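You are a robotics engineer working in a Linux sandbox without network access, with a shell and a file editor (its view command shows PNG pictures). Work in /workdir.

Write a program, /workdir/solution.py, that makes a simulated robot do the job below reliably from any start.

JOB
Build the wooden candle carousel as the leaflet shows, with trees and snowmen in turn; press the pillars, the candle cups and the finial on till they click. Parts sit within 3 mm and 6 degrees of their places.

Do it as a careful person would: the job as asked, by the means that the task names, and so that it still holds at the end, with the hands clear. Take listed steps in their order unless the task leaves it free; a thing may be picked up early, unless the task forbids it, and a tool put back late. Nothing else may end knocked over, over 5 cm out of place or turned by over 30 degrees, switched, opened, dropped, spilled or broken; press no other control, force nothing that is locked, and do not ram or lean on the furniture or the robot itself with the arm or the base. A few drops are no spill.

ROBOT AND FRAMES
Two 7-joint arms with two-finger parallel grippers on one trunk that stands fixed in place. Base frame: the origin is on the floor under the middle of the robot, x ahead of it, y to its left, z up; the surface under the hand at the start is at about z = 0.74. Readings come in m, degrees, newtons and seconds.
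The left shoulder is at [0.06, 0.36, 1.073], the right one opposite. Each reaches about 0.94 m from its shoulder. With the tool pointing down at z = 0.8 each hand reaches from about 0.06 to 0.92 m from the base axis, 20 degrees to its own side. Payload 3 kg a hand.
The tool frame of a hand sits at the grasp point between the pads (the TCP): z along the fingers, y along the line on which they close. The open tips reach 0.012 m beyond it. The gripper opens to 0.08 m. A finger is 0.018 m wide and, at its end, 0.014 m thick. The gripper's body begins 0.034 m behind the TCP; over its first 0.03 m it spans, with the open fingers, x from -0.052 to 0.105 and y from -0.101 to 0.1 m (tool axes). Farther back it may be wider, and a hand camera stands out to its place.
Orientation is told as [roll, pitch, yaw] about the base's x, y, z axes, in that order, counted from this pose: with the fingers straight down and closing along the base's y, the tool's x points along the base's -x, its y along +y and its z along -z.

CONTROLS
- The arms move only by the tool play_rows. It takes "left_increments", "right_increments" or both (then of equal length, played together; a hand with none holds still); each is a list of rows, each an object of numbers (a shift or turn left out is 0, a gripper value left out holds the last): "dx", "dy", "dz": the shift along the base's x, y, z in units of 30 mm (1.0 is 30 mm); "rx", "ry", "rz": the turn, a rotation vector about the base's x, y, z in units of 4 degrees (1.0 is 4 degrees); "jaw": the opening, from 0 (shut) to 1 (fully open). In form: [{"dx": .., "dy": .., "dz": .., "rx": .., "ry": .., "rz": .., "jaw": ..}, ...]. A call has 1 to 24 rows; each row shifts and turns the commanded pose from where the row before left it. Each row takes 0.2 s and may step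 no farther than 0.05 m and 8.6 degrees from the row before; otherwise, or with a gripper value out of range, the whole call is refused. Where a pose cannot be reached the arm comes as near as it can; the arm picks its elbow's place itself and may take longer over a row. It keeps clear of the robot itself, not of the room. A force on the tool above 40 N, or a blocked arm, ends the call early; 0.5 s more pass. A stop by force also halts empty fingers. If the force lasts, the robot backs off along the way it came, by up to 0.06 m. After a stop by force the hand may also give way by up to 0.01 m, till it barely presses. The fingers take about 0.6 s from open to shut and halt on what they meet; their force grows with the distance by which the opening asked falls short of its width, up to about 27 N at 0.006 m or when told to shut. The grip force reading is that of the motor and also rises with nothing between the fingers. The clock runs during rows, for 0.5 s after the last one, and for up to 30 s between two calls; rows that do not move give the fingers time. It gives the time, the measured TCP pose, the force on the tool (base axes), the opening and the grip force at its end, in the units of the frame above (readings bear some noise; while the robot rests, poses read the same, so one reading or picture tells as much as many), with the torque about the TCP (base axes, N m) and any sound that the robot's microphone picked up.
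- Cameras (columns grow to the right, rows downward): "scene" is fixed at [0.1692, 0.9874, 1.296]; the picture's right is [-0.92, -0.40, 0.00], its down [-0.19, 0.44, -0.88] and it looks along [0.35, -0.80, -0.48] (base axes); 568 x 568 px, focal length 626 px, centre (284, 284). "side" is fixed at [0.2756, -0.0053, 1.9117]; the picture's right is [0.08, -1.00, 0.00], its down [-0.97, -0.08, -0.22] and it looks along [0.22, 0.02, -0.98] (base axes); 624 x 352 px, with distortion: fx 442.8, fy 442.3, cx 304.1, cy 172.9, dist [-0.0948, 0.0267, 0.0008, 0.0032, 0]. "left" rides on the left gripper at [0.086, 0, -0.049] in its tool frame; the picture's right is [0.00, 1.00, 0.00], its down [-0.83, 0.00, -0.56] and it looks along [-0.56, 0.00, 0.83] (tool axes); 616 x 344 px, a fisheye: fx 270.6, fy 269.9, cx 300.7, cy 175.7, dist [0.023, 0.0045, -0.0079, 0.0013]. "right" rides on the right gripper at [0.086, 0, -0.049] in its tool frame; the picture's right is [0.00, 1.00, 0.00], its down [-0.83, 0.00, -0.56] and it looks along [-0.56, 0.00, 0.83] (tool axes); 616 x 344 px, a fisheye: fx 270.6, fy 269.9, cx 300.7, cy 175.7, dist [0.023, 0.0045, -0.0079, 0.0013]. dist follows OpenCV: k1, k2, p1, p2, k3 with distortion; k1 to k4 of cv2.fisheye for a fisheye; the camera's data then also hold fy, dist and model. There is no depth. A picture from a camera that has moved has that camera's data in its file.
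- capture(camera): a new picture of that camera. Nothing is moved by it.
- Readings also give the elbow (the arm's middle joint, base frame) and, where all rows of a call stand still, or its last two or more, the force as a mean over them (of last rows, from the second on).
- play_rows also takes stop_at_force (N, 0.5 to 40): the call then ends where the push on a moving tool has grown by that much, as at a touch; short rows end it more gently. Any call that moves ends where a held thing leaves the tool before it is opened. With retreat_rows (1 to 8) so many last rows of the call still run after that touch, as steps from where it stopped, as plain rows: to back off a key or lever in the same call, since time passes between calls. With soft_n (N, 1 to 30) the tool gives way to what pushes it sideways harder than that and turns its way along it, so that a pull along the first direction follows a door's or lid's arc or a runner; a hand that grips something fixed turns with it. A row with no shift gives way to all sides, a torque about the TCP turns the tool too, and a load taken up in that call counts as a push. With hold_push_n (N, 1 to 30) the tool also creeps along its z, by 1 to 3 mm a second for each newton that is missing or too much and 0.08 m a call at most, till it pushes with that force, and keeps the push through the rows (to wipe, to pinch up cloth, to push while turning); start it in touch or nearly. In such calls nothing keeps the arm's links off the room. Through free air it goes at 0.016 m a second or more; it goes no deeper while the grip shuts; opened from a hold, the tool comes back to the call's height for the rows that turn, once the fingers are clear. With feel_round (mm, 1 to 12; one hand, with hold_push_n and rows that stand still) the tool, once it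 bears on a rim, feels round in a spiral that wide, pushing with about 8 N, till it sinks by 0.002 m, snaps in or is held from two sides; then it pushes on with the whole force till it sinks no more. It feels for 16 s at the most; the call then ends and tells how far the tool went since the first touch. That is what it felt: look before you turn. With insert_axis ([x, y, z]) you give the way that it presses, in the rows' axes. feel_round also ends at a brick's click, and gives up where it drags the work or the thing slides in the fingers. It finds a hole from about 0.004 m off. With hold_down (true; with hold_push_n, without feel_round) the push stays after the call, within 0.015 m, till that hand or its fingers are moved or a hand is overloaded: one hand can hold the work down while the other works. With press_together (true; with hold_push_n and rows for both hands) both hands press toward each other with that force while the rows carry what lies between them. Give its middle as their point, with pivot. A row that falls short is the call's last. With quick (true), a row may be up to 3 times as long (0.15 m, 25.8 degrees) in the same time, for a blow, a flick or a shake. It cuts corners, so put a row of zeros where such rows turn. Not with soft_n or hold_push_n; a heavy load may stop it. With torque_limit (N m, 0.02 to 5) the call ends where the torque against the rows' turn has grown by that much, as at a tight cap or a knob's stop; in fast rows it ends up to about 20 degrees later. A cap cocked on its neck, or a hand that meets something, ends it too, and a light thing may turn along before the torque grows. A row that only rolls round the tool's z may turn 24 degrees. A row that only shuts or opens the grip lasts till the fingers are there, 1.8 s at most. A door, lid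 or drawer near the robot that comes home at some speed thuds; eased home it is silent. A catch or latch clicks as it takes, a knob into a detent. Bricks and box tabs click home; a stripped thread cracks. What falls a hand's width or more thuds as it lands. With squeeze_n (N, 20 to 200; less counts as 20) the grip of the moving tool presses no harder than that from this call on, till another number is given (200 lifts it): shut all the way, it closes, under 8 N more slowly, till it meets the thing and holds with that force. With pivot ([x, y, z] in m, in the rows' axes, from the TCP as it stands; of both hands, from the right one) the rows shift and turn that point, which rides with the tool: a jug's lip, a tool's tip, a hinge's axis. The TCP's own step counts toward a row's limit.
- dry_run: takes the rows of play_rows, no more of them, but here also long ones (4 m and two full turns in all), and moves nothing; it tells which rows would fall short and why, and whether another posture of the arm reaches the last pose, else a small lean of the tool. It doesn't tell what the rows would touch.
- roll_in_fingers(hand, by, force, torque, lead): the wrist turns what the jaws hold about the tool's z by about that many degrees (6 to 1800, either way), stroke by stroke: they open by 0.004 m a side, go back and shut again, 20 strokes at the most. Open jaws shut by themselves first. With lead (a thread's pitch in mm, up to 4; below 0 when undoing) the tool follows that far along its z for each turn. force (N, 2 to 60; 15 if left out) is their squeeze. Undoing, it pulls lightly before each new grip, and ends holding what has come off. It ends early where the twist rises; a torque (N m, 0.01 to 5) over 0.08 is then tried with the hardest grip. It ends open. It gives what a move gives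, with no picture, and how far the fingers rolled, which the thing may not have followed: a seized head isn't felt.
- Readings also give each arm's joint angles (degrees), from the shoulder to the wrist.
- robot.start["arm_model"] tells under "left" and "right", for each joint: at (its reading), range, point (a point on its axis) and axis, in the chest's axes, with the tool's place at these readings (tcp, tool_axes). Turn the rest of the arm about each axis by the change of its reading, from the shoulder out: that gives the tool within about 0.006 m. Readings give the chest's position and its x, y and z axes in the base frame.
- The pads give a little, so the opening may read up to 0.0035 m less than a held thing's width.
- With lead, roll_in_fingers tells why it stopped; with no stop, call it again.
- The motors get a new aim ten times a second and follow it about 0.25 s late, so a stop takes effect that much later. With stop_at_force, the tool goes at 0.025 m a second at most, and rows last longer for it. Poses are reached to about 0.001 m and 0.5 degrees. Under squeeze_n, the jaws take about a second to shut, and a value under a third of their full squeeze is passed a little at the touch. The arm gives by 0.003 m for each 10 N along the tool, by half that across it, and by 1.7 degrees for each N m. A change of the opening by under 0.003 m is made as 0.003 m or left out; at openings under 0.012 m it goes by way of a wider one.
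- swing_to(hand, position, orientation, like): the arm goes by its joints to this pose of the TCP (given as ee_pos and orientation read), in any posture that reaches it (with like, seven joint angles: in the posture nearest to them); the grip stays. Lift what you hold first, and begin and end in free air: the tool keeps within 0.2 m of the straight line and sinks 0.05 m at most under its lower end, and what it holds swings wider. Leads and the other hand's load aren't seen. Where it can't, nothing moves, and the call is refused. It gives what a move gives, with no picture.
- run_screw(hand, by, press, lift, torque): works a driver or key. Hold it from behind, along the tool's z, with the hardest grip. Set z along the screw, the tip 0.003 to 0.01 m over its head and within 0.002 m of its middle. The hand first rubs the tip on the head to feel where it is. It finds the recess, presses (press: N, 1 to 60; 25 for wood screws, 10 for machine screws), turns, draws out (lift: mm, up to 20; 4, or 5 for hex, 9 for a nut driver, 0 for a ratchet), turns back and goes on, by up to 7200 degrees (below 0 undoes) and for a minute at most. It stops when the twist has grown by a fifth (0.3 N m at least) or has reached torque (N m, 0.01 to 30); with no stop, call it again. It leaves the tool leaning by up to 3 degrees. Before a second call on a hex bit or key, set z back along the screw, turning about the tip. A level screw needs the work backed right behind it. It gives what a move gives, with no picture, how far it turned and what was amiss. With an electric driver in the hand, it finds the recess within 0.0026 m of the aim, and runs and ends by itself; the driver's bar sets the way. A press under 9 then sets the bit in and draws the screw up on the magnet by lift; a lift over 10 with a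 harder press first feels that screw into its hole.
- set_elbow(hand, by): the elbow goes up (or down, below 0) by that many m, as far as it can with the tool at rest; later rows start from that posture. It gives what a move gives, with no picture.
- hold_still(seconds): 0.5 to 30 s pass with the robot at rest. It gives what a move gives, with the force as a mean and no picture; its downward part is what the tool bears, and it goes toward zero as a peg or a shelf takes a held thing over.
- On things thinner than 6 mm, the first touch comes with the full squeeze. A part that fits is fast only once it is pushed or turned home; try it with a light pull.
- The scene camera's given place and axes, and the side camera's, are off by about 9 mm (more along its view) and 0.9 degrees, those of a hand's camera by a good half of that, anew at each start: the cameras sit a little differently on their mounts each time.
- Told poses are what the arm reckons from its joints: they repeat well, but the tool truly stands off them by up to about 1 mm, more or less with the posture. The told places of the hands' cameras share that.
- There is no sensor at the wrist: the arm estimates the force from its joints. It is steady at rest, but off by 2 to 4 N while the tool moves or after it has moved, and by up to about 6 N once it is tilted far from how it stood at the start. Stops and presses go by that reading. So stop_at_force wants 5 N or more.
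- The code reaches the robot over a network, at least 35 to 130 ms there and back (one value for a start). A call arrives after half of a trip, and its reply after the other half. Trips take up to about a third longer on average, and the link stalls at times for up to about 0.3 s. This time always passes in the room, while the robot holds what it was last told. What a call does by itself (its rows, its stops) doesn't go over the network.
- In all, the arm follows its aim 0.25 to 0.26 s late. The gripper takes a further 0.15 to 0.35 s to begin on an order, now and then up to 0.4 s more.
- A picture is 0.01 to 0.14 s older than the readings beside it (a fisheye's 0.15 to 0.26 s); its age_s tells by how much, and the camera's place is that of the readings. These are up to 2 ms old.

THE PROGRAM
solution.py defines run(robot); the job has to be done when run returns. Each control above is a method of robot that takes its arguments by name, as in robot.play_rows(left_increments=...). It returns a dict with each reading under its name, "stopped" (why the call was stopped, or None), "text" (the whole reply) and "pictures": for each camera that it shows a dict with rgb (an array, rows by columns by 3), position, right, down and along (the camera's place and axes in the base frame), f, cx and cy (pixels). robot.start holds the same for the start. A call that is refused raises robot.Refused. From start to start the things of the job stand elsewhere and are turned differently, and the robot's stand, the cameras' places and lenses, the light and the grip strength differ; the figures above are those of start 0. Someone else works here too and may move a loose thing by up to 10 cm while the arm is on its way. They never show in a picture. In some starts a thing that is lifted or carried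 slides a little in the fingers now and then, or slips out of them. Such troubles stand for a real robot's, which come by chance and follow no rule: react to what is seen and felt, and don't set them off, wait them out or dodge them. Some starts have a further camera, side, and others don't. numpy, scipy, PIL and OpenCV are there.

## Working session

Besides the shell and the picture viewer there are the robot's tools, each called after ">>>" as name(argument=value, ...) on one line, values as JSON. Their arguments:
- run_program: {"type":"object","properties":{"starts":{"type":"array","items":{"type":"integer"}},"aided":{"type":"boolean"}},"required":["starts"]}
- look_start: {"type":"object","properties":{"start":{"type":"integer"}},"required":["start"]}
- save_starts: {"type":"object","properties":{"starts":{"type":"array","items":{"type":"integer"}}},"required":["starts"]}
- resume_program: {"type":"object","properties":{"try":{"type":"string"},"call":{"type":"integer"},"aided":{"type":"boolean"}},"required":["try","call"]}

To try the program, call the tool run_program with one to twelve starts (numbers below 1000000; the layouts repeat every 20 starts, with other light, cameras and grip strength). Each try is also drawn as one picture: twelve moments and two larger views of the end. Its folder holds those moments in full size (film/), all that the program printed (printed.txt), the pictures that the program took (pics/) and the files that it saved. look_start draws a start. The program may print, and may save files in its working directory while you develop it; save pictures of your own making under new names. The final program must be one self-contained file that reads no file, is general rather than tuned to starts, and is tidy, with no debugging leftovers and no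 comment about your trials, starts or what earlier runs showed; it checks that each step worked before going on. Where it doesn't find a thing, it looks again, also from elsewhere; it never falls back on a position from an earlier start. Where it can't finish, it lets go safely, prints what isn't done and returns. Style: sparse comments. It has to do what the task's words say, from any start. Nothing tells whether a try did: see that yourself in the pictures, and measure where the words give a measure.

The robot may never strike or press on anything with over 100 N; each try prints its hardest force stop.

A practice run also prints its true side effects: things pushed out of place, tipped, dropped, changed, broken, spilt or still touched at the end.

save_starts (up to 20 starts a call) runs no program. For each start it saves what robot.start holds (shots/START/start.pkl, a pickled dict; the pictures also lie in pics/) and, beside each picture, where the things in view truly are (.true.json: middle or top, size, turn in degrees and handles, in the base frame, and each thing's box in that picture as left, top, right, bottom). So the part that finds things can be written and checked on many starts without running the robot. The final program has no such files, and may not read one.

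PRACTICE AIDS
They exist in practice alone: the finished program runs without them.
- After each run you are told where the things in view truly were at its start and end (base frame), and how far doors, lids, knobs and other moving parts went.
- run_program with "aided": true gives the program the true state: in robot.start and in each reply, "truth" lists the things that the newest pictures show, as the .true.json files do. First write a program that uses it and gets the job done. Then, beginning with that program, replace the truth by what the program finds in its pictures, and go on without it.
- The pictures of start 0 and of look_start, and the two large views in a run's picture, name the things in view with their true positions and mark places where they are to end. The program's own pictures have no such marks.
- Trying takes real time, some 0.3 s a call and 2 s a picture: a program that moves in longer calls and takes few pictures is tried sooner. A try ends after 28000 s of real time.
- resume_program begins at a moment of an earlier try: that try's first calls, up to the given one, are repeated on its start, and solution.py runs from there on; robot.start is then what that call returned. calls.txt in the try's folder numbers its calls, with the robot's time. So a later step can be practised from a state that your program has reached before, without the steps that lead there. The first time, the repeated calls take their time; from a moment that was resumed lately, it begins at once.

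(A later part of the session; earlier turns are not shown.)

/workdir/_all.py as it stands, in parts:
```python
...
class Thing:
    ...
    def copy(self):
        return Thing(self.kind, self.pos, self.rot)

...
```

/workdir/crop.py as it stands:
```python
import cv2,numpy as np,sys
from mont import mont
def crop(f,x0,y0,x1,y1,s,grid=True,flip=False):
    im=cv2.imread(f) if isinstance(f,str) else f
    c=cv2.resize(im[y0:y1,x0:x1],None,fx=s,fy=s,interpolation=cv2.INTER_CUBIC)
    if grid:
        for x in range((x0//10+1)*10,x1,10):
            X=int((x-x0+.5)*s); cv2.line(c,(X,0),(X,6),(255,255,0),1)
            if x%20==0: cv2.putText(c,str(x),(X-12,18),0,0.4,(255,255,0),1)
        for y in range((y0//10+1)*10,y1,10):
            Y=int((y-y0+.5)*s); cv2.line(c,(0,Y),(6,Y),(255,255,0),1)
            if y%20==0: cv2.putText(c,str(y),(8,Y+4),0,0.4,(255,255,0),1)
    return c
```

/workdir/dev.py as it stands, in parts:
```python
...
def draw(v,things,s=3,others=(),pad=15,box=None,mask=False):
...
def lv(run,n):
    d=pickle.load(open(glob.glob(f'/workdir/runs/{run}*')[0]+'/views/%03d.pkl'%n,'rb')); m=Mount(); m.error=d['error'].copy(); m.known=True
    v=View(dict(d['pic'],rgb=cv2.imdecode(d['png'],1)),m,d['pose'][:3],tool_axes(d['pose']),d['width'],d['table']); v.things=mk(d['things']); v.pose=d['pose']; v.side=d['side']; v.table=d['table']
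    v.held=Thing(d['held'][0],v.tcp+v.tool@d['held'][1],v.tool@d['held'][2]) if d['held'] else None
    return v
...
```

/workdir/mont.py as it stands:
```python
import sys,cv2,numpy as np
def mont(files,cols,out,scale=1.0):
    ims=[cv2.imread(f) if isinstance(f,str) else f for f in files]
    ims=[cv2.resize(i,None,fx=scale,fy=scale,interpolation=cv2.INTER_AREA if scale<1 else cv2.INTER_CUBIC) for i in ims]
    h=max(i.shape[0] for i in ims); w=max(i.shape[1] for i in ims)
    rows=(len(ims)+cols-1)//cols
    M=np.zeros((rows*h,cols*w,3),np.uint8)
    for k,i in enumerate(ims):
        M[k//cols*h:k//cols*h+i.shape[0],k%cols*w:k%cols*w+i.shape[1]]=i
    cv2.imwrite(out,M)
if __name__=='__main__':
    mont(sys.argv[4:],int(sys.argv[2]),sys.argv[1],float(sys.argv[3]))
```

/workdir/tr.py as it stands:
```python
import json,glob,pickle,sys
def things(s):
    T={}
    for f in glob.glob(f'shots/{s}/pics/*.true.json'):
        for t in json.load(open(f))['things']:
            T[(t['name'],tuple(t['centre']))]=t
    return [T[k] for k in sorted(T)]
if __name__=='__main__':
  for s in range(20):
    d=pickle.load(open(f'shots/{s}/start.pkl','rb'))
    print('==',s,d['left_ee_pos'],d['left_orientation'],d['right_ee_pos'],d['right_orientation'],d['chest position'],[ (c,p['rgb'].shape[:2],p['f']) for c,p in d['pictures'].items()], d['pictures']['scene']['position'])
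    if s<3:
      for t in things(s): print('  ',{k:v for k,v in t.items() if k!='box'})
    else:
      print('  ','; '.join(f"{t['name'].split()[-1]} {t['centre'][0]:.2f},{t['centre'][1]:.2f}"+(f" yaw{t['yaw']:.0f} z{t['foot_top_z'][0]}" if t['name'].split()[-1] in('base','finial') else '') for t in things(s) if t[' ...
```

View /workdir/runs/007_start109/film.png

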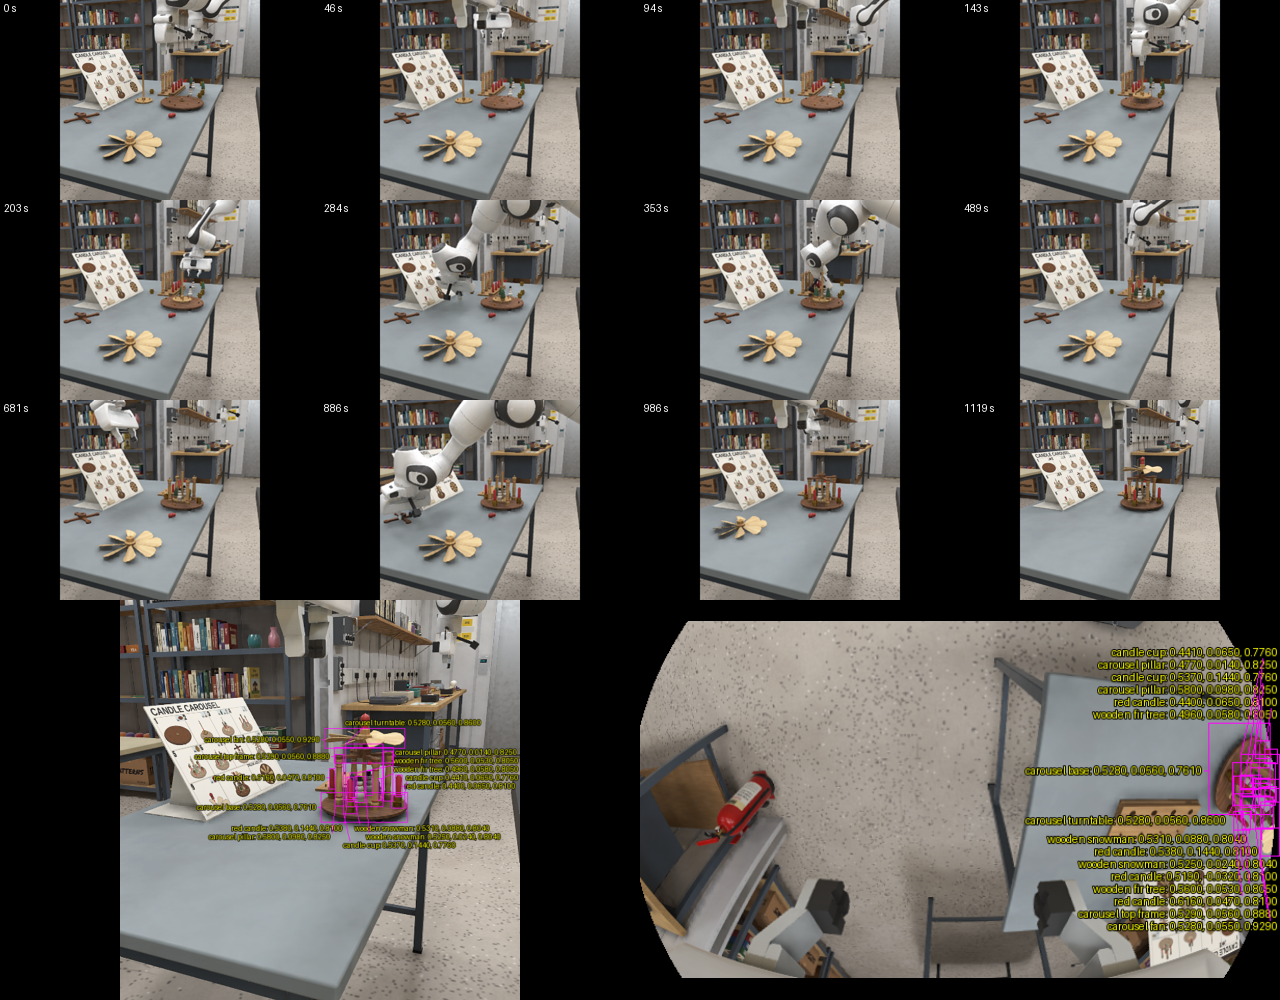

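```bash
cd /workdir; grep -v "  play\|picture\|dry . *ok\|dry left ok\|dry right ok" runs/007_start109/log.txt | cut -c1-210 | head -120
```

```text
27.0 place_camera left 0.91 <base 527.3 53.7 741.0 tip0.0 83.6> [-0.44 2.94 -3.82 14.64 6.11 7.30]
49.5 place_camera right 0.91 <base 528.0 55.0 740.0 tip0.0 83.7> [6.40 0.27 -9.36 1.71 2.47 -4.55]
49.5 found base [0.87 <base 527.6 54.1 741.2 tip0.0 83.7>]
49.5 found leaflet [0.89 <leaflet 844.9 55.7 740.9 tip0.0 -1.6>]
49.5 found rack [0.64 <rack 659.9 -200.5 740.2 tip0.0 -0.1>]
49.5 found turntable [0.85 <turntable 738.6 55.8 741.4 tip0.0 23.7>]
49.5 found fan [0.93 <fan 562.9 528.3 740.3 tip0.0 26.9>]
49.5 found frame [0.84 <frame 879.4 375.4 740.6 tip0.0 60.9>]
49.5 found pillar [0.78 <pillar 691.6 -290.0 747.6 tip0.0 0.0> 0.74 <pillar 691.5 -230.0 747.7 tip0.0 0.0> 0.73 <pillar 691.4 -110.3 747.7 tip0.0 0.0> 0.70 <pillar 691.4 -170.2 747.9 tip0.0 0.0>]
49.5 found cup [0.75 <cup 469.4 -105.2 740.4 tip0.0 0.0> 0.74 <cup 468.9 -184.2 740.3 tip0.0 0.0> 0.74 <cup 764.4 -112.1 741.1 tip0.0 0.0> 0.74 <cup 518.1 -424.8 740.6 tip0.0 0.0>]
49.5 found candle [0.97 <candle 627.7 -290.1 746.7 tip0.0 0.0> 0.96 <candle 627.6 -230.2 746.9 tip0.0 0.0> 0.96 <candle 627.4 -110.8 747.1 tip0.0 0.0> 0.94 <candle 627.4 -170.4 747.0 tip0.0 0.0>]
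49.5 found tree [0.74 <tree 591.7 -413.7 740.4 tip0.0 0.0> 0.71 <tree 483.4 -283.1 740.3 tip0.0 0.0>]
49.5 found snowman [0.61 <snowman 526.7 -118.6 741.0 tip0.0 0.0> 0.58 <snowman 551.8 -305.2 740.8 tip0.0 0.0>]
49.5 found finial [0.96 <finial 514.8 223.8 749.2 tip83.7 68.5>]
87.7 calibrate right 5 0.90 <base 527.6 55.1 741.0 tip0.0 84.0 S> [4.98 0.43 -10.79 1.49 -1.62 -0.63]
122.9 calibrate left 5 0.92 <base 527.2 53.9 741.7 tip0.0 84.0 S> [-1.10 2.30 -4.86 15.65 2.80 13.33]
122.9 state 1 real 92
122.9 move cost 0.0 left <turntable 738.6 55.8 741.4 tip0.0 23.7> pick [738.6 55.8 909.4|0.0 0.0 0.0] -> <turntable 527.2 53.9 766.0 tip0.0 129.0> place [527.2 53.9 934.0|0.0 0.0 0.0]
127.2 at pick 0.86 <turntable 738.6 55.8 741.4 tip0.0 23.7> <turntable 739.8 55.5 740.1 tip0.0 23.6>
134.6 held turntable 0.86 <turntable 739.6 56.8 759.8 tip0.1 23.6> <turntable 739.5 56.2 759.8 tip0.0 24.0> 0.85 <turntable 739.8 56.3 759.2 tip0.6 24.0>
138.4 held turntable 0.86 <turntable 531.1 55.4 823.9 tip0.0 24.0> <turntable 531.1 55.1 824.3 tip0.1 23.8> 0.87 <turntable 531.0 55.1 824.4 tip0.2 23.9>
138.4 track 0.87 <base 527.1 53.7 741.6 tip0.0 84.2 S>
141.4 aimed <turntable 527.1 53.7 765.9 tip0.0 129.0> [-0.25 -0.53 23.79]
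141.4 held turntable 0.89 <turntable 526.8 53.2 789.7 tip0.1 23.8> <turntable 526.9 53.4 789.8 tip0.1 23.9> 0.90 <turntable 527.0 53.4 789.6 tip0.2 24.0>
141.4 track 0.94 <base 527.1 53.5 741.5 tip0.0 84.2 S>
143.2 aimed <turntable 527.1 53.5 765.8 tip0.0 129.0> [0.06 -0.38 20.38]
147.3 pushed turntable 0 0 [0.16 0.21 -0.32]
150.8 track 0.87 <base 527.3 53.9 741.4 tip0.0 84.1 S>
150.8 check turntable 0.88 [0.28 0.05 -1.21] 0.39 False
150.8 state 2 real 115
150.8 move cost 0.4 right <tree 591.7 -413.7 740.4 tip0.0 0.0> pick [591.7 -413.7 773.4|0.0 -36.0 120.0] -> <tree 539.9 24.5 773.7 tip0.0 0.0> place [539.9 24.5 806.7|0.0 -36.0 120.0]
168.8 at pick 0.92 <tree 591.7 -413.7 740.4 tip0.0 0.0> <tree 592.1 -413.5 740.9 tip0.0 0.0>
176.2 held tree 0.88 <tree 591.7 -413.0 761.6 tip0.1 120.1> <tree 591.5 -413.0 761.3 tip0.5 -124.6> 0.89 <tree 591.5 -412.8 761.3 tip0.8 -110.6>
183.3 held tree 0.89 <tree 541.2 25.8 823.3 tip0.5 -124.6> <tree 541.3 25.9 823.4 tip0.7 -116.1> 0.90 <tree 541.1 26.3 823.5 tip1.2 -93.6>
183.3 track 0.78 <base 527.4 55.5 741.3 tip0.0 84.0 S>
183.3 turn 2.87 0.95 <turntable 527.0 56.0 765.6 tip0.0 23.6 S>
186.2 aimed <tree 539.8 26.7 773.6 tip0.0 0.0> [0.31 0.32 14.69]
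186.2 held tree 0.85 <tree 540.1 27.0 788.3 tip0.5 -148.2> <tree 539.9 26.9 788.6 tip0.5 -125.7> 0.85 <tree 539.8 27.1 788.7 tip0.8 -90.5>
186.2 track 0.83 <base 527.6 55.2 741.8 tip0.0 83.9 S>
186.2 turn -3.45 0.90 <turntable 527.0 55.7 766.4 tip0.0 23.3 S>
188.0 aimed <tree 539.7 26.3 774.4 tip0.0 0.0> [-0.65 0.13 12.24]
191.0 pushed tree 0 0 [0.99 -0.15 0.34]
194.9 track 0.92 <base 527.7 55.4 741.1 tip0.0 84.0 S>
194.9 check tree 0.95 [0.51 -0.44 0.97] 0.67 False
194.9 state 3 real 148
194.9 dry left left hand would fall short: row 9, 10, 11, 12, 13, 14, 15, 16, 17, 18, 19, 20, 21 (row 9: the arm would meet the other arm; short by 0.053 m and 6.0 degrees; another posture of the arm reaches th
194.9 dry left left hand would fall short: row 8, 9, 10, 11, 12, 13, 14, 15, 16, 17, 18, 19, 20, 21, 22, 23 (row 8: the arm would meet the other arm; short by 0.016 m and 1.0 degrees; another posture of the arm
194.9 dry left left hand would fall short: row 9, 10, 11, 12, 13, 14, 15, 16, 17, 18, 19, 20, 21, 22, 23, 24 (row 9: the arm would meet the other arm; short by 0.041 m and 2.0 degrees; another posture of the ar
194.9 dry left left hand would fall short: row 8, 9, 10, 11, 12, 13, 14, 15, 16, 17, 18, 19, 20, 21, 22, 23, 24 (row 8: the arm would meet the other arm; short by 0.019 m and 1.0 degrees; another posture of the
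194.9 dry left left hand would fall short: row 8, 9, 10, 11, 12, 13, 14, 15, 16, 17, 18, 19, 20, 21, 22, 23, 24 (row 8: the arm would meet the other arm; short by 0.018 m and 1.0 degrees; another posture of the
194.9 dry left left hand would fall short: row 8, 9, 10, 11, 12, 13, 14, 15, 16, 17, 18, 19, 20, 21, 22 (row 8: the arm would meet the other arm; short by 0.019 m and 1.0 degrees; another posture of the arm rea
194.9 dry left left hand would fall short: row 8, 9, 10, 11, 12, 13, 14, 15, 16, 17, 18, 19, 20 (row 8: the arm would meet the other arm; short by 0.019 m and 1.0 degrees; another posture of the arm reaches the
194.9 dry left left hand would fall short: row 8, 9, 10, 11, 12, 13, 14, 15, 16, 17, 18, 19, 20, 21, 22, 23 (row 8: the arm would meet the other arm; short by 0.019 m and 1.0 degrees; another posture of the arm
194.9 move cost 2.4 right <snowman 551.8 -305.2 740.8 tip0.0 0.0> pick [551.8 -305.2 776.8|0.0 -30.0 84.0] -> <snowman 740.0 100.0 741.3 tip0.0 0.0> place [740.0 100.0 777.3|0.0 -30.0 60.0]
203.1 at pick 0.80 <snowman 551.8 -305.2 740.8 tip0.0 0.0> <snowman 552.1 -304.4 740.9 tip0.0 0.0>
210.5 held snowman 0.72 <snowman 551.7 -304.6 760.9 tip0.0 115.1> <snowman 551.5 -304.8 761.1 tip0.5 172.0> 0.77 <snowman 551.5 -305.3 761.1 tip0.8 -156.0>
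222.7 state 4 real 180
222.7 dry left left hand would fall short: row 8, 9, 10, 11, 12, 13, 14, 15, 16, 17, 18, 19, 20, 21, 22, 23, 24 (row 8: the arm would meet the other arm; short by 0.02 m and 2.0 degrees; another posture of the 
222.7 dry left left hand would fall short: row 22, 23, 24 (row 22: the arm would meet the other arm; short by 0.017 m and 3.0 degrees; no clear posture reaches the last pose from here; it does with the tool tur
222.7 dry left left hand would fall short: row 22, 23, 24 (row 22: the arm would meet the other arm; short by 0.015 m and 1.0 degrees; no clear posture reaches the last pose from here; it does with the tool tur
222.7 dry left left hand would fall short: row 21, 22, 23, 24 (row 21: the arm would meet the other arm; short by 0.004 m and 1.0 degrees; no clear posture reaches the last pose from here; it does with the tool
222.7 dry left left hand would fall short: row 18, 19, 20, 21, 22, 23, 24 (row 18: the arm would meet the other arm; short by 0.019 m and 6.0 degrees; no clear posture reaches the last pose from here; it does w
222.7 dry left left hand would fall short: row 22, 23, 24 (row 22: the arm would meet the other arm; short by 0.044 m and 3.0 degrees; no clear posture reaches the last pose from here; it does with the tool tur
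222.7 dry left left hand would fall short: row 11, 12, 13, 14, 15, 16, 17, 18, 19, 20, 21, 22, 23, 24 (row 11: the arm would meet the other arm; short by 0.053 m and 5.0 degrees; no clear posture reaches the la
222.7 dry left left hand would fall short: row 8, 9, 10, 11, 12, 13, 14, 15, 16, 17, 18, 19, 20, 21, 22, 23, 24 (row 8: the arm would meet the other arm; short by 0.021 m and 3.0 degrees; another posture of the
222.7 dry left left hand would fall short: row 8, 9, 10, 11, 12, 13, 14, 15, 16, 17, 18, 19, 20, 21, 22, 23, 24 (row 8: the arm would meet the other arm; short by 0.021 m and 3.0 degrees; another posture of the
222.7 dry left left hand would fall short: row 8, 9, 10, 11, 12, 13, 14, 15, 16, 17, 18, 19, 20, 21, 22, 23, 24 (row 8: the arm would meet the other arm; short by 0.021 m and 3.0 degrees; another posture of the
222.7 dry left left hand would fall short: row 8, 9, 10, 11, 12, 13, 14, 15, 16, 17, 18, 19, 20, 21, 22, 23, 24 (row 8: the arm would meet the other arm; short by 0.019 m and 2.0 degrees; another posture of the
222.7 dry left left hand would fall short: row 8, 9, 10, 11, 12, 13, 14, 15, 16, 17, 18, 19, 20, 21, 22, 23, 24 (row 8: the arm would meet the other arm; short by 0.02 m and 2.0 degrees; another posture of the 
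222.7 dry left left hand would fall short: row 8, 9, 10, 11, 12, 13, 14, 15, 16, 17, 18, 19, 20, 21, 22, 23, 24 (row 8: the arm would meet the other arm; short by 0.019 m and 2.0 degrees; another posture of the
222.7 dry left left hand would fall short: row 8, 9, 10, 11, 12, 13, 14, 15, 16, 17, 18, 19, 20, 21, 22, 23, 24 (row 8: the arm would meet the other arm; short by 0.02 m and 2.0 degrees; another posture of the 
222.7 dry left left hand would fall short: row 8, 9, 10, 11, 12, 13, 14, 15, 16, 17, 18, 19, 20, 21, 22, 23, 24 (row 8: the arm would meet the other arm; short by 0.021 m and 3.0 degrees; another posture of the
222.7 dry left left hand would fall short: row 8, 9, 10, 11, 12, 13, 14, 15, 16, 17, 18, 19, 20, 21, 22, 23, 24 (row 8: the arm would meet the other arm; short by 0.02 m and 2.0 degrees; another posture of the 
222.7 dry left left hand would fall short: row 8, 9, 10, 11, 12, 13, 14, 15, 16, 17, 18, 19, 20, 21, 22, 23, 24 (row 8: the arm would meet the other arm; short by 0.019 m and 2.0 degrees; another posture of the
222.7 dry left left hand would fall short: row 8, 9, 10, 11, 12, 13, 14, 15, 16, 17, 18, 19, 20, 21, 22, 23, 24 (row 8: the arm would meet the other arm; short by 0.021 m and 3.0 degrees; another posture of the
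222.7 move cost 5.5 right <tree 483.4 -283.1 740.3 tip0.0 0.0> pick [483.4 -283.1 773.3|0.0 16.0 72.0] -> <tree 514.4 85.2 773.7 tip0.0 0.0> place [514.4 85.2 806.7|0.0 16.0 72.0]
233.4 at pick 0.66 <tree 483.4 -283.1 740.3 tip0.0 0.0> <tree 483.8 -282.8 740.3 tip0.0 0.0>
240.9 held tree 0.84 <tree 483.9 -283.2 760.5 tip0.0 10.9> <tree 483.8 -283.2 760.7 tip0.6 143.9> 0.87 <tree 483.7 -283.4 761.2 tip0.7 173.4>
248.1 held tree 0.78 <tree 515.5 86.3 823.2 tip0.6 143.9> <tree 515.5 86.2 823.4 tip0.7 125.5> 0.80 <tree 515.4 86.0 824.1 tip0.6 167.9>
248.1 track 0.78 <base 528.1 55.1 741.0 tip0.0 84.0 S>
248.1 turn 0 0.81 <turntable 527.7 55.5 765.6 tip0.0 25.0 S>
251.1 aimed <tree 514.1 84.5 773.6 tip0.0 0.0> [-0.22 0.29 14.56]
251.1 held tree 0.77 <tree 513.9 84.8 788.1 tip0.6 -173.4> <tree 513.9 84.8 788.2 tip0.7 -171.6> 0.79 <tree 513.9 84.7 788.7 tip1.2 -146.5>
251.1 track 0.81 <base 527.9 55.2 741.2 tip0.0 84.0 S>
251.1 turn 0 0.83 <turntable 527.6 55.6 766.1 tip0.0 24.4 S>
252.8 aimed <tree 514.3 84.7 774.1 tip0.0 0.0> [0.36 0.58 11.72]
255.9 pushed tree 0 0 [0.36 -0.12 0.52]
259.1 track 0.81 <base 528.1 54.7 740.7 tip0.0 84.0 S>
259.1 check tree 0.71 [0.33 0.31 0.37] 0.15 False
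259.1 state 5 real 230
259.1 dry left left hand would fall short: row 18, 19, 20, 21, 22, 23, 24 (row 18: the arm would meet the other arm; short by 0.01 m and 3.0 degrees; no clear posture reaches the last pose from here; it does wi
259.1 dry left left hand would fall short: row 19, 20, 21, 22, 23, 24 (row 19: the arm would meet the other arm; short by 0.009 m and 3.0 degrees; no clear posture reaches the last pose from here; it does with 
259.1 dry left left hand would fall short: row 18, 19, 20, 21, 22, 23, 24 (row 18: the arm would meet the other arm; short by 0.018 m and 6.0 degrees; no clear posture reaches the last pose from here; it does w
259.1 dry left left hand would fall short: row 19, 20, 21, 22, 23, 24 (row 19: the arm would meet the other arm; short by 0.01 m and 3.0 degrees; no clear posture reaches the last pose from here; it does with t
259.1 dry left left hand would fall short: row 20, 21, 22, 23, 24 (row 20: the arm would meet the other arm; short by 0.01 m and 2.0 degrees; no clear posture reaches the last pose from here; it does with the t
259.1 move cost 0.5 left <snowman 741.4 101.6 741.0 tip0.6 148.2> pick [741.1 101.8 777.0|0.0 -33.0 -96.0] -> <snowman 740.0 300.0 741.3 tip0.0 0.0> place [740.2 300.0 777.3|0.0 -32.5 -96.0]
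276.8 at pick 0.61 <snowman 741.4 101.6 741.0 tip0.6 148.2> <snowman 740.3 97.9 741.3 tip0.6 148.2>
284.3 held snowman 0.67 <snowman 740.3 97.7 761.4 tip0.6 148.2> <snowman 740.1 98.2 761.5 tip0.2 80.9> 0.72 <snowman 740.1 98.6 761.5 tip1.0 84.1>
295.0 state 6 real 259
295.0 move cost 3.2 left <snowman 740.9 300.3 741.3 tip0.2 80.9> pick [740.9 300.4 777.3|0.0 -33.0 -108.0] -> <snowman 556.8 68.4 773.6 tip0.0 0.0> place [556.8 68.4 809.6|0.0 -33.0 -156.0]
297.1 at pick 0.81 <snowman 740.9 300.3 741.3 tip0.2 80.9> <snowman 740.9 300.6 741.6 tip0.2 80.9>
304.6 held snowman 0.82 <snowman 740.5 300.0 761.4 tip0.2 80.9> <snowman 740.5 300.1 761.5 tip0.3 59.3> 0.84 <snowman 740.5 300.1 761.5 tip1.0 68.7>
310.1 held snowman 0.87 <snowman 557.2 68.3 823.6 tip0.5 -37.2> <snowman 558.0 68.1 823.8 tip0.3 -74.6> 0.90 <snowman 558.2 68.2 823.8 tip0.4 -22.7>
310.1 track 0.76 <base 527.2 53.9 742.3 tip0.0 84.1 S>
310.1 turn 0 0.86 <turntable 527.1 54.2 767.4 tip0.0 24.2 S>
313.1 aimed <snowman 556.3 67.3 775.4 tip0.0 0.0> [0.22 -0.46 15.25]
313.1 held snowman 0.87 <snowman 556.5 66.8 790.7 tip0.3 -74.6> <snowman 556.7 67.0 790.2 tip0.3 -86.5> 0.86 <snowman 556.7 67.0 790.2 tip0.4 -15.2>
313.1 track 0.77 <base 527.0 53.9 741.9 tip0.0 84.0 S>
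313.1 turn -12 0.81 <turntable 527.3 53.9 767.3 tip0.0 24.3 S>
314.9 aimed <snowman 556.4 67.1 775.3 tip0.0 0.0> [-0.19 0.31 12.04]
317.8 pushed snowman 0 0 [0.57 0.14 -0.46]
321.3 track 0.90 <base 526.8 53.8 741.8 tip0.0 84.0 S>
321.3 check snowman 0.96 [-0.02 -0.15 0.31] 0.25 False
321.3 state 7 real 286
321.3 turn options 99 [[5.92 -120] [5.95 180] [5.96 -160]]
330.7 track 0.81 <base 527.4 53.9 741.3 tip0.0 83.9 S>
343.5 track 0.79 <base 527.2 54.4 741.1 tip0.0 83.5 S>
343.5 turn 8 0.79 <turntable 527.4 54.3 766.3 tip0.0 -97.1 S>
343.5 move cost 3.8 left <snowman 526.7 -118.6 741.0 tip0.0 0.0> pick [526.7 -118.6 777.0|0.0 -30.0 -156.0] -> <snowman 531.4 86.1 774.3 tip0.0 0.0> place [531.4 86.1 810.3|0.0 -30.0 -96.0]
347.9 at pick 0.77 <snowman 526.7 -118.6 741.0 tip0.0 0.0> <snowman 525.9 -119.4 741.3 tip0.0 0.0>
```

```bash
cd /workdir && cat > lg.py <<'EOF'
import sys,re,glob
def brief(f,t0=0,t1=1e9):
    out=[]; cur=''
    for l in open(f):
        w=l.split(); t=float(w[0]); tag=w[1]
        if not t0<=t<=t1: continue
        if tag=='move':
            m=re.search(r'cost (\S+) (\w)\w+ <(\w+) (\S+) (\S+).*?\|\S+ (\S+) (\S+)\].*\|\S+ (\S+) (\S+)\]',l)
            out.append(cur); cur='%d %s %s c%s p%.0f/%.0f:'%(t,m[2],m[3],m[1],float(m[6]),float(m[8]))
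        elif tag=='at': cur+=' at'+w[3]
        elif tag=='held':
            b=re.search(r'> (\d\.\d+) <',l); cur+=' h%s/%s'%(w[3][1:],b[1][1:])
        elif tag=='track': cur+=' t'+w[2][1:]
        elif tag=='pushed': cur+=' P(%s,%s)%s'%(w[3],w[4],''.join(x+' ' for x in w[5:]).strip())
        elif tag=='check': cur+=' C '+' '.join(w[3:])
        elif tag=='picture': cur+=' #'+w[2] if ' #' not in cur else ''
        elif tag=='play':
            if 'snap' in l or 'thud' in l or 'click' in l: cur+=' !'+re.search(r'(snap|thud|click)',l)[1]+(re.search(r"force': (\d+)",l) or ['',''])[1]
            elif re.search(r"\] \S.*[a-z]{4}",l[l.index(' q '):]) and 'as much as' not in l: cur+=' !'+l[l.index(' q '):].split(']',1)[1].strip()[:60]
        elif tag=='dry' and 'ok' not in w: cur+=' D('+(re.search(r'\(row \d+: ([^;)]*)',l) or ['','?'])[1][:32]+')'
        elif tag in('TROUBLE','press'): cur+=' '+' '.join(w[1:])
    out.append(cur); return '\n'.join(out)
if __name__=='__main__':
    for f in sorted(glob.glob('/workdir/runs/'+sys.argv[1]+'*/log.txt')): print(f.split('/')[-2]); print(re.sub(r'( D\([^)]*\))\1+',r'\1+',brief(f,*map(float,sys.argv[2:]))))
EOF
python3 lg.py 007_start109 343; python3 lg.py 007_start104 0 420; grep -n "reach" runs/007_start104/log.txt | grep play | cut -c1-250; grep state runs/007_start109/log.txt | tail -1
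```

```text
007_start109
 #46 t.79
343 l snowman c3.8 p-30/-30: #47 at0.77 h.86/.91 h.86/.87 t.86 h.84/.84 t.90 P(0,0)[-0.13 0.22 0.25] t.84 C 0.97 [-0.16 -0.16 0.40] 0.23 False
374 r pillar c0.0 p-8/-8: #52 at0.55 h.44/.45 h.90/.91 t.87 h.88/.92 t.86 P(0,0)[0.07 0.70 1.19] !snap18 t.85 C 0.81 [0.20 -0.57 0.74] 0.17 True
420 r pillar c0.0 p-8/-8: #57 at0.68 h.85/.85 h.92/.92 t.86 h.89/.91 t.87 P(0,0)[-0.32 -0.62 1.26] !snap18 t.86 C 0.85 [-0.09 -0.47 1.03] 0.15 True
450 r pillar c0.0 p-8/-8: #62 at0.68 h.87/.88 h.90/.89 t.85 h.90/.91 t.85 P(0,0)[0.77 0.21 0.84] !snap18 t.83 C 0.74 [0.57 0.09 0.78] 0.10 True
482 r pillar c0.0 p-8/-8: #67 at0.75 h.89/.94 h.82/.82 t.82 h.88/.88 t.79 P(0,0)[0.12 0.39 1.24] !snap18 t.84 C 0.83 [-0.13 0.51 0.27] 0.14 True
520 r cup c0.8 p-16/-16: #72 at0.90 h.82/.94 h.90/.95 t.85 h.77/.78 t.81 P(0,0)[0.02 -0.18 1.60] !snap18 t.82 C 0.96 [0.05 0.14 0.50] 0.40 True D(the arm would meet the other arm)+
557 r cup c1.2 p-24/-24: #77 at0.97 h.76/.99 h.85/.85 t.85 h.77/.84 t.87 P(0,0)[0.30 0.54 1.24] !snap18 t.86 C 0.98 [-0.09 0.07 0.53] 0.11 True D(the arm would meet the other arm)+
591 r cup c1.2 p-8/-8: #82 at0.92 h.70/.94 h.13/.94 t.83 h.93/.93 t.76 P(0,0)[0.25 0.10 0.55] !snap18 t.81 C 0.96 [0.20 0.68 0.46] 0.46 True D(the arm would meet the other arm)+
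629 r cup c2.4 p24/24: #87 at0.00 TROUBLE the cup is not where it was
688 l cup c1.4 p-16/-16: #98 at0.87 h.73/.92 h.90/.92 t.76 h.85/.86 t.76 P(0,0)[0.31 -0.19 1.19] !snap18 t.70 C 0.95 [-0.03 -0.12 0.49] 0.20 True
733 l candle c0.4 p-8/-8: #103 at0.90 h.91/.95 h.93/.93 t.81 h.89/.87 t.85 P(0,0)[0.29 -1.28 -0.05] t.71 C 0.94 [0.18 0.14 0.64] 0.22 False
763 r candle c0.5 p-16/-16: #108 at0.94 h.84/.00 h.99/.98 t.73 h.94/.94 t.75 !stopped in row 8 (right hand): the force on the tool changed P(0,0)[0.27 0.65 11.43] P(1.20,0)[-1.13 0.05 0.53] t.67 C 0.96 [0.12 -0.12 1.06] 0.07 False
809 r candle c0.5 p-8/-8: #113 at0.93 h.93/.95 h.90/.98 t.73 h.85/.90 t.81 P(0,0)[0.23 1.24 -0.42] t.70 C 0.95 [0.03 0.00 -0.09] 0.27 False
839 r candle c0.7 p-8/-8: #118 at0.89 h.93/.95 h.88/.93 t.78 h.78/.81 t.83 P(0,0)[1.16 -0.05 -0.36] t.72 C 0.98 [-0.11 0.25 0.77] 0.29 False
869 l frame c1.7 p-16/-16: #123 at0.88 h.77/.77 h.68/.68 t.72 h.64/.63 t.74 P(0,0)[0.05 0.01 -0.01] t.71 C 0.86 [0.03 0.13 -0.36] 0.22 False
920 l fan c0.3 p0/0: #128 at0.85 h.12/.19 TROUBLE the fan is not in the fingers as it should be
992 l fan c0.0 p0/0: #140 at0.82 h.83/.83 h.84/.84 t.77 h.81/.82 t.77 P(0,0)[0.68 -0.68 -1.35] t.65 C 0.87 [-0.14 -0.34 -2.29] 0.12 False
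1053 l finial c0.5 p-24/59: #145 at0.94 h.77/.98 h.00/.00 t.84 h.96/.00 t.85 !stopped in row 6 (left hand): the force on the tool changed  P(0,0)[0.52 -0.33 11.10] !stopped in row 8 (left hand): the force on the tool changed  P(1.20,0)[-0.88 -0.83 11.20] !stopped in row 8 (left hand): the force on the tool changed  P(-1.20,0)[0.07 1.06 10.73] !stopped in row 8 (left hand): the force on the tool changed  P(0,1.10)[1.52 -0.13 10.90] !stopped in row 8 (left hand): the force on the tool changed  P(0,-1.10)[-1.08 -0.03 11.00] !stopped in row 8 (left hand): the force on the tool changed  P(2.40,0)[-0.85 -2.44 11.40] P(-2.40,0)[0.80 3.04 1.92] !snap18 t.74 C 1.00 [-0.09 0.21 0.06] 0.84 True
007_start104
 #1
119 l turntable c0.0 p0/0: #21 at0.82 h.89/.89 h.93/.94 t.90 h.91/.91 t.89 P(0,0)[-0.31 -0.39 -0.64] t.85 C 0.95 [-0.49 -0.36 -1.21] 0.30 False
150 l snowman c0.6 p-36/-36: #26 at0.89 h.92/.92 h.90/.92 t.88 h.92/.89 t.83 P(0,0)[0.71 0.40 0.69] t.92 C 0.96 [0.19 0.38 1.12] 0.08 False
179 l tree c1.2 p-33/-33: #31 at0.94 h.74/.90 h.77/.82 t.89 h.86/.86 t.92 !stopped in row 8 (left hand): the force on the tool changed  P(0,0)[0.07 0.66 10.10] !stopped in row 8 (left hand): the force on the tool changed  P(1.20,0)[-0.23 -1.84 10.10] !stopped in row 9 (left hand): the force on the tool changed  P(-1.20,0)[0.55 1.52 10.30] !stopped in row 7 (left hand): the force on the tool changed  P(0,1.10)[0.82 -0.39 10.00] !stopped in row 8 (left hand): the force on the tool changed  P(0,-1.10)[-0.75 0.23 10.20] !stopped in row 9 (left hand): the force on the tool changed  P(2.40,0)[0.52 -2.59 10.60] !stopped in row 10 (left hand): the force on the tool changed P(-2.40,0)[-0.44 2.26 10.00] !stopped in row 10 (left hand): the force on the tool changed P(1.40,1.30)[1.51 -0.59 10.10] P(-1.40,-1.30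)[-1.96 0.45 0.40] t.68 C 0.85 [-1.74 0.30 1.30] 0.32 False
238 r tree c0.6 p-36/-36: #36 at0.92 h.94/.94 h.89/.91 t.64 h.88/.90 t.71 P(0,0)[-0.42 -0.79 0.49] t.70 C 0.81 [0.25 -0.12 0.86] 0.38 False t.81 t.78 D(the arm would meet the other arm)+
293 r snowman c0.6 p-33/-33: #43 at0.80 h.73/.76
320 l snowman c3.1 p-33/-33: #45 at0.85 h.75/.78 h.78/.80 t.70 h.75/.77 t.75 P(0,0)[0.31 0.91 0.42] t.70 C 0.97 [0.34 0.27 0.63] 0.07 False
361 r pillar c0.0 p-8/-8: #50 at0.67 h.81/.83 TROUBLE the right arm stopped: out of reach !stopped in row 13 (right hand): the force on the tool change
304:384.0   play r 19  [739.0 -27.7 901.2|0.2 -8.3 107.7] F [-0.30 -1.30 1.20] w18.6 q [164 -88 -89 67 -82 88 -57]   [right hand out of reach, approached as far as the arm can]
312:397.3   play r 7  [720.6 -2.5 945.6|-0.1 -8.4 96.1] F [-0.30 -0.70 2.40] w33.6 q [164 -80 -93 71 -74 84 -42]   [right hand out of reach, approached as far as the arm can]
1053.9 state 24 real 998
```

```bash
cd /workdir && grep "play r" runs/007_start104/log.txt | awk '$1<420' | sed 's/{.*}//; s/F \[[^]]*\]//' | cut -c1-150 | awk 'NR%2==0' | head -60; awk '$1>360 && $1<460' runs/007_start104/log.txt | grep -v "play\|picture\|dry" | cut -c1-220
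```

```text
4.0   play r 1  [510.2 -327.3 1099.6|0.0 0.0 0.0]  w79.9 q [0 -18 4 134 1 64 3]   
32.7   play r 12  [426.4 -380.6 1086.4|0.0 10.0 -0.1]  w79.9 q [-4 -26 0 141 0 75 -3]   
40.3   play r 15  [638.1 -201.1 1069.3|0.1 25.1 0.2]  w79.9 q [14 26 -1 80 6 98 12]   
47.1   play r 13  [437.2 -81.3 1086.0|0.2 10.1 -0.1]  w79.9 q [30 -9 4 126 7 72 32]   
71.9   play r 18  [562.4 98.0 872.4|-0.1 -9.8 29.0]  w60.1 q [39 33 4 105 -8 33 20]   
80.4   play r 17  [640.9 93.3 872.4|-0.1 -10.0 144.2]  w60.1 q [18 52 26 74 -12 61 -103]   
90.8   play r 24  [455.2 -500.4 981.0|0.2 5.1 41.7]  w60.1 q [-15 -13 -3 147 -7 49 -55]   
250.6   play r 24  [375.7 -339.0 834.3|-0.1 -36.5 120.0]  w37.9 q [22 6 -29 154 40 53 -162]   
253.8   play r 7  [375.9 -339.1 786.5|-0.1 -36.4 119.9]  w37.9 q [20 16 -25 152 50 50 -170]   
256.8   play r 1  [373.4 -339.1 774.0|-0.1 -36.4 119.9]  w22.0 q [20 19 -24 151 52 49 -172]   
264.3   play r 24  [613.8 89.2 919.3|-0.2 -36.3 96.3]  w22.0 q [42 34 -8 98 57 44 -102]   
268.8   play r 9  [612.6 91.0 822.7|-0.1 -36.4 95.8]  w22.0 q [40 44 -6 96 64 39 -110]   
273.5   play r 11  [601.1 88.4 807.5|-0.1 -36.4 95.8]  w21.8 q [40 44 -4 97 66 37 -113]   
276.7   play r 8  [601.6 89.2 865.8|-0.1 -36.4 95.8]  w37.9 q [40 38 -6 100 61 40 -107]   
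284.9   play r 7  [605.3 120.2 934.0|0.3 -0.2 71.8]  w30.0 q [60 43 -25 80 20 62 -41]   
290.7   play r 20  [605.3 120.0 934.1|-0.1 0.0 -28.2]  w4.3 q [71 48 -42 79 33 65 53]   
293.9   play r 8  [606.0 120.5 984.2|-0.1 0.0 -28.2]  w30.4 q [71 45 -43 76 30 70 55]   
303.4   play r 5  [372.2 -247.9 838.5|-0.1 -33.1 132.0]  w37.4 q [97 -42 -102 156 -25 42 -109]   
307.6   play r 7  [371.3 -248.9 777.9|-0.1 -33.1 132.0]  w37.4 q [111 -45 -119 154 -32 34 -108]   
310.6   play r 6  [371.0 -248.9 797.7|-0.1 -33.1 132.0]  w19.5 q [106 -44 -114 155 -30 37 -109]   
316.6   play r 13  [381.8 -121.0 777.4|-0.1 -33.1 132.0]  w19.5 q [134 -49 -122 147 -29 27 -95]   
320.0   play r 8  [381.4 -121.3 836.9|-0.1 -33.1 132.0]  w37.4 q [123 -45 -108 150 -24 33 -95]   
327.3   play r 4  [421.8 -660.3 1100.4|0.0 -0.3 0.1]  w37.4 q [23 -28 -56 129 -25 69 -20]   
375.5   play r 7  [643.6 -249.9 869.3|0.0 -8.3 107.8]  w34.4 q [137 -41 -125 115 -35 46 -77]   
378.7   play r 1  [640.9 -250.0 857.2|0.0 -8.3 107.8]  w18.6 q [137 -42 -126 116 -36 45 -76]   
384.0   play r 19  [739.0 -27.7 901.2|0.2 -8.3 107.7]  w18.6 q [164 -88 -89 67 -82 88 -57]   [right hand out of reach, approached as far as the arm ca
389.2   play r 7  [720.1 -0.7 869.5|0.0 -8.3 96.0]  w18.6 q [164 -85 -97 72 -77 78 -42]   
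393.7   play r 1  [719.6 -0.3 849.1|-0.1 -8.3 96.1]  w33.6 q [164 -88 -96 72 -81 79 -41]   
397.3   play r 7  [720.6 -2.5 945.6|-0.1 -8.4 96.1]  w33.6 q [164 -80 -93 71 -74 84 -42]   [right hand out of reach, approached as far as the arm can]
405.8   play r 15  [633.5 -339.4 1094.4|-0.4 5.1 79.7]  w79.9 q [114 -68 -74 104 -68 103 -36]   
413.0   play r 13  [624.2 -86.1 1081.3|-0.2 15.3 -70.2]  w79.9 q [137 -45 -96 99 -32 72 116]   
361.4 track 0.70 <base 602.1 120.3 741.7 tip0.0 11.0 S>
361.4 check snowman 0.97 [0.34 0.27 0.63] 0.07 False
361.4 state 7 real 311
361.4 move cost 0.0 right <pillar 640.2 -249.2 748.6 tip0.0 0.0> pick [640.2 -249.2 856.6|0.0 -8.0 108.0] -> <pillar 656.8 83.4 763.0 tip0.0 0.0> place [656.8 83.4 871.0|0.0 -8.0 108.0]
373.2 at pick 0.67 <pillar 640.2 -249.2 748.6 tip0.0 0.0> <pillar 641.2 -249.8 749.1 tip0.0 0.0>
380.5 held pillar 0.81 <pillar 640.5 -249.9 769.2 tip0.0 -68.2> <pillar 640.9 -249.8 769.0 tip0.2 10.4> 0.83 <pillar 640.8 -249.8 768.9 tip0.3 -2.2>
384.0 TROUBLE the right arm stopped: out of reach
441.2 found base [0.60 <base 601.4 120.7 741.3 tip0.0 10.8>]
441.2 turn 352 0.56 <turntable 601.7 121.2 766.8 tip0.0 -102.9 S>
441.2 found leaflet [0.79 <leaflet 772.9 103.7 741.0 tip0.0 3.4>]
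441.2 found rack [0.56 <rack 605.3 -160.4 740.9 tip0.0 2.0>]
441.2 found turntable [0.85 <turntable 601.7 121.2 766.8 tip0.0 -102.9 S>]
441.2 found fan [0.85 <fan 493.5 509.8 740.7 tip0.0 40.0>]
441.2 found frame [0.75 <frame 776.7 513.7 740.8 tip0.0 58.3>]
441.2 found pillar [0.75 <pillar 718.1 2.0 740.4 tip0.2 -1.3> 0.74 <pillar 638.8 -188.6 748.1 tip0.0 0.0> 0.68 <pillar 636.1 -128.4 748.2 tip0.0 0.0> 0.63 <pillar 634.1 -68.3 748.4 tip0.0 0.0>]
441.2 found cup [0.74 <cup 706.7 -134.3 740.3 tip0.0 0.0> 0.72 <cup 608.8 -341.5 740.4 tip0.0 0.0> 0.67 <cup 497.7 -170.0 740.4 tip0.0 0.0> 0.64 <cup 401.4 164.3 741.2 tip0.0 0.0>]
441.2 found candle [0.76 <candle 576.4 -249.8 748.4 tip0.0 0.0> 0.72 <candle 572.6 -131.0 748.0 tip0.0 0.0> 0.71 <candle 574.8 -191.6 747.7 tip0.0 0.0> 0.69 <candle 570.7 -71.3 747.7 tip0.0 0.0>]
441.2 found tree [0.83 <tree 570.5 128.4 774.8 tip0.0 0.0 S> 0.49 <tree 665.7 94.1 775.5 tip97.3 12.7>]
441.2 found snowman [0.79 <snowman 608.8 152.4 774.8 tip0.0 0.0 S> 0.78 <snowman 594.6 90.0 774.8 tip0.0 0.0 S>]
441.2 found finial [0.77 <finial 416.2 261.4 749.9 tip84.9 -119.1>]
441.2 state 8 real 384
441.2 turn options 99 []
441.2 TROUBLE no way to move the tree
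```

View /workdir/runs/007_start104/film.png

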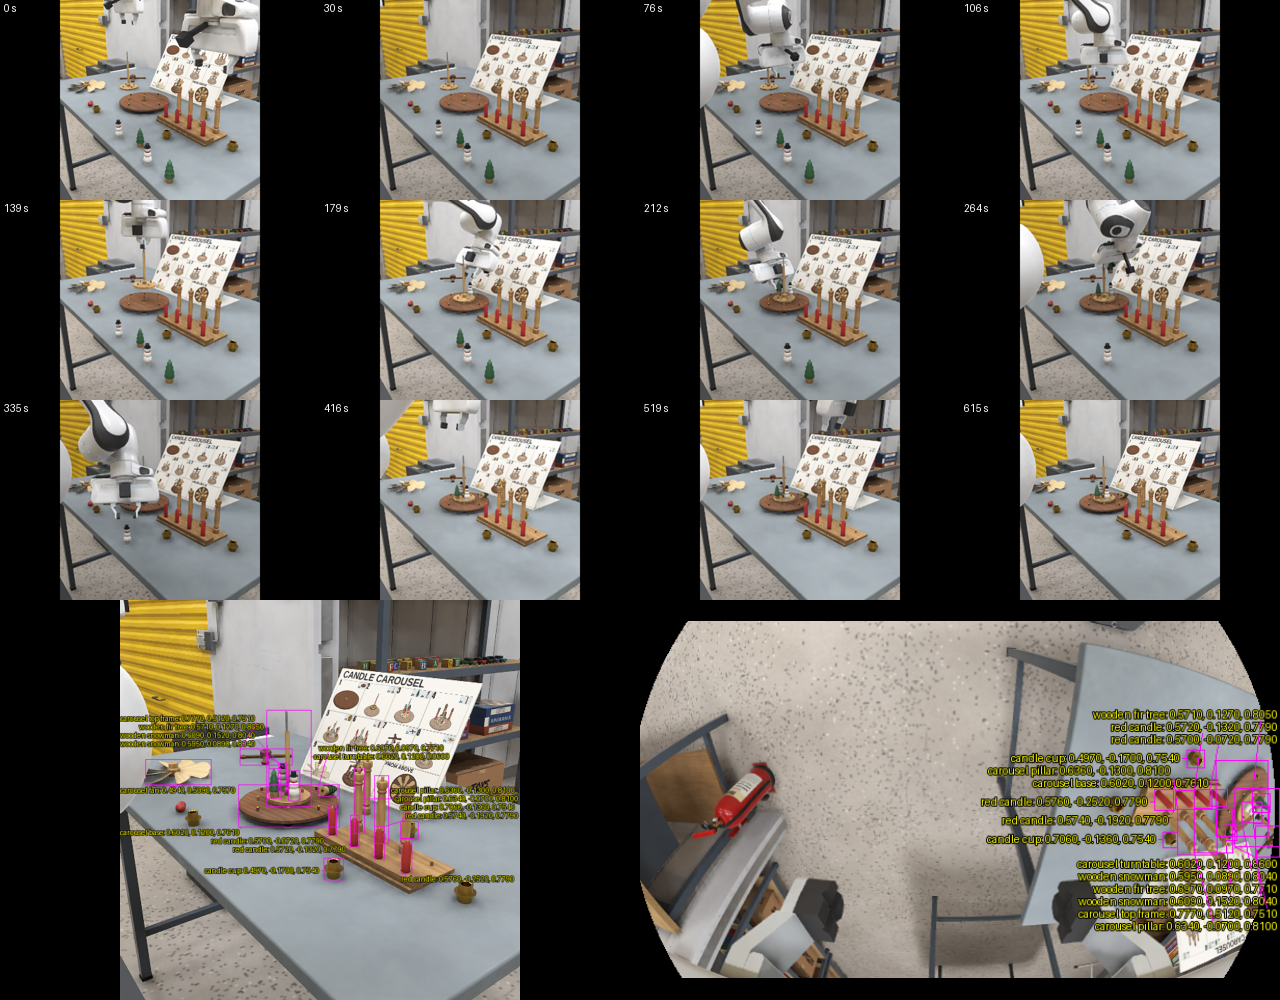

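```bash
cd /workdir && cat > sv.py <<'EOF'
"""sv.py run n n n ... : montage of logged views with the believed things drawn"""
from dev import *
run=sys.argv[1]; ims=[]; box=eval(os.environ.get('BOX','(150,30,460,344)')); sc=float(os.environ.get('S',1.3))
for n in sys.argv[2:]:
    raw=n.endswith('r'); v=lv(run,int(n.rstrip('r')))
    th=([v.held] if v.held else [])+v.things
    im=crop(v.rgb[...,::-1].copy(),*box,sc,grid=False) if raw or not th else draw(v,th,sc,box=box)
    cv2.putText(im,n,(5,15),0,.5,(0,0,255),2); ims.append(im)
mont(ims,int(os.environ.get('C',4)),'v/a.jpg')
EOF
python3 sv.py 007_start104 32r 34r 35r 38r 40r 41r 42r 49r; awk '$1>179 && $1<240' runs/007_start104/log.txt | grep -v "play\|picture\|dry" | cut -c1-200 | head -14
```

```text
179.4 track 0.92 <base 601.7 120.6 741.8 tip0.0 11.0 S>
179.4 check snowman 0.96 [0.19 0.38 1.12] 0.08 False
179.4 state 3 real 142
179.4 move cost 1.2 left <tree 403.0 -160.3 741.4 tip0.0 0.0> pick [403.0 -160.3 774.4|0.0 -33.0 -120.0] -> <tree 601.6 152.4 774.5 tip0.0 0.0> place [601.6 152.4 807.5|0.0 -33.0 -84.0]
185.1 at pick 0.94 <tree 403.0 -160.3 741.4 tip0.0 0.0> <tree 402.7 -160.5 741.4 tip0.0 0.0>
192.3 held tree 0.74 <tree 402.5 -161.6 761.3 tip0.0 168.4> <tree 402.5 -161.7 761.5 tip0.3 -23.3> 0.90 <tree 402.7 -161.2 761.9 tip1.1 13.0>
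200.5 held tree 0.77 <tree 604.1 153.3 824.5 tip0.9 15.6> <tree 604.3 153.3 824.3 tip0.9 17.7> 0.82 <tree 604.3 153.4 824.3 tip0.8 6.0>
200.5 track 0.89 <base 602.0 120.2 741.6 tip0.0 11.0 S>
200.5 turn 4 0.86 <turntable 601.6 119.9 766.5 tip0.0 -0.2 S>
203.4 aimed <tree 601.8 151.9 774.5 tip0.0 0.0> [-0.11 -0.16 15.28]
203.4 held tree 0.86 <tree 601.7 151.7 789.7 tip0.9 17.7> <tree 601.6 151.7 789.6 tip1.0 17.3> 0.86 <tree 601.6 151.8 789.6 tip1.0 6.8>
203.4 track 0.92 <base 602.2 120.4 741.7 tip0.0 11.1 S>
203.4 turn 16 0.66 <turntable 601.9 119.8 766.4 tip0.0 15.6 S>
205.2 aimed <tree 593.3 150.7 774.4 tip0.0 0.0> [0.52 0.25 11.80]
```

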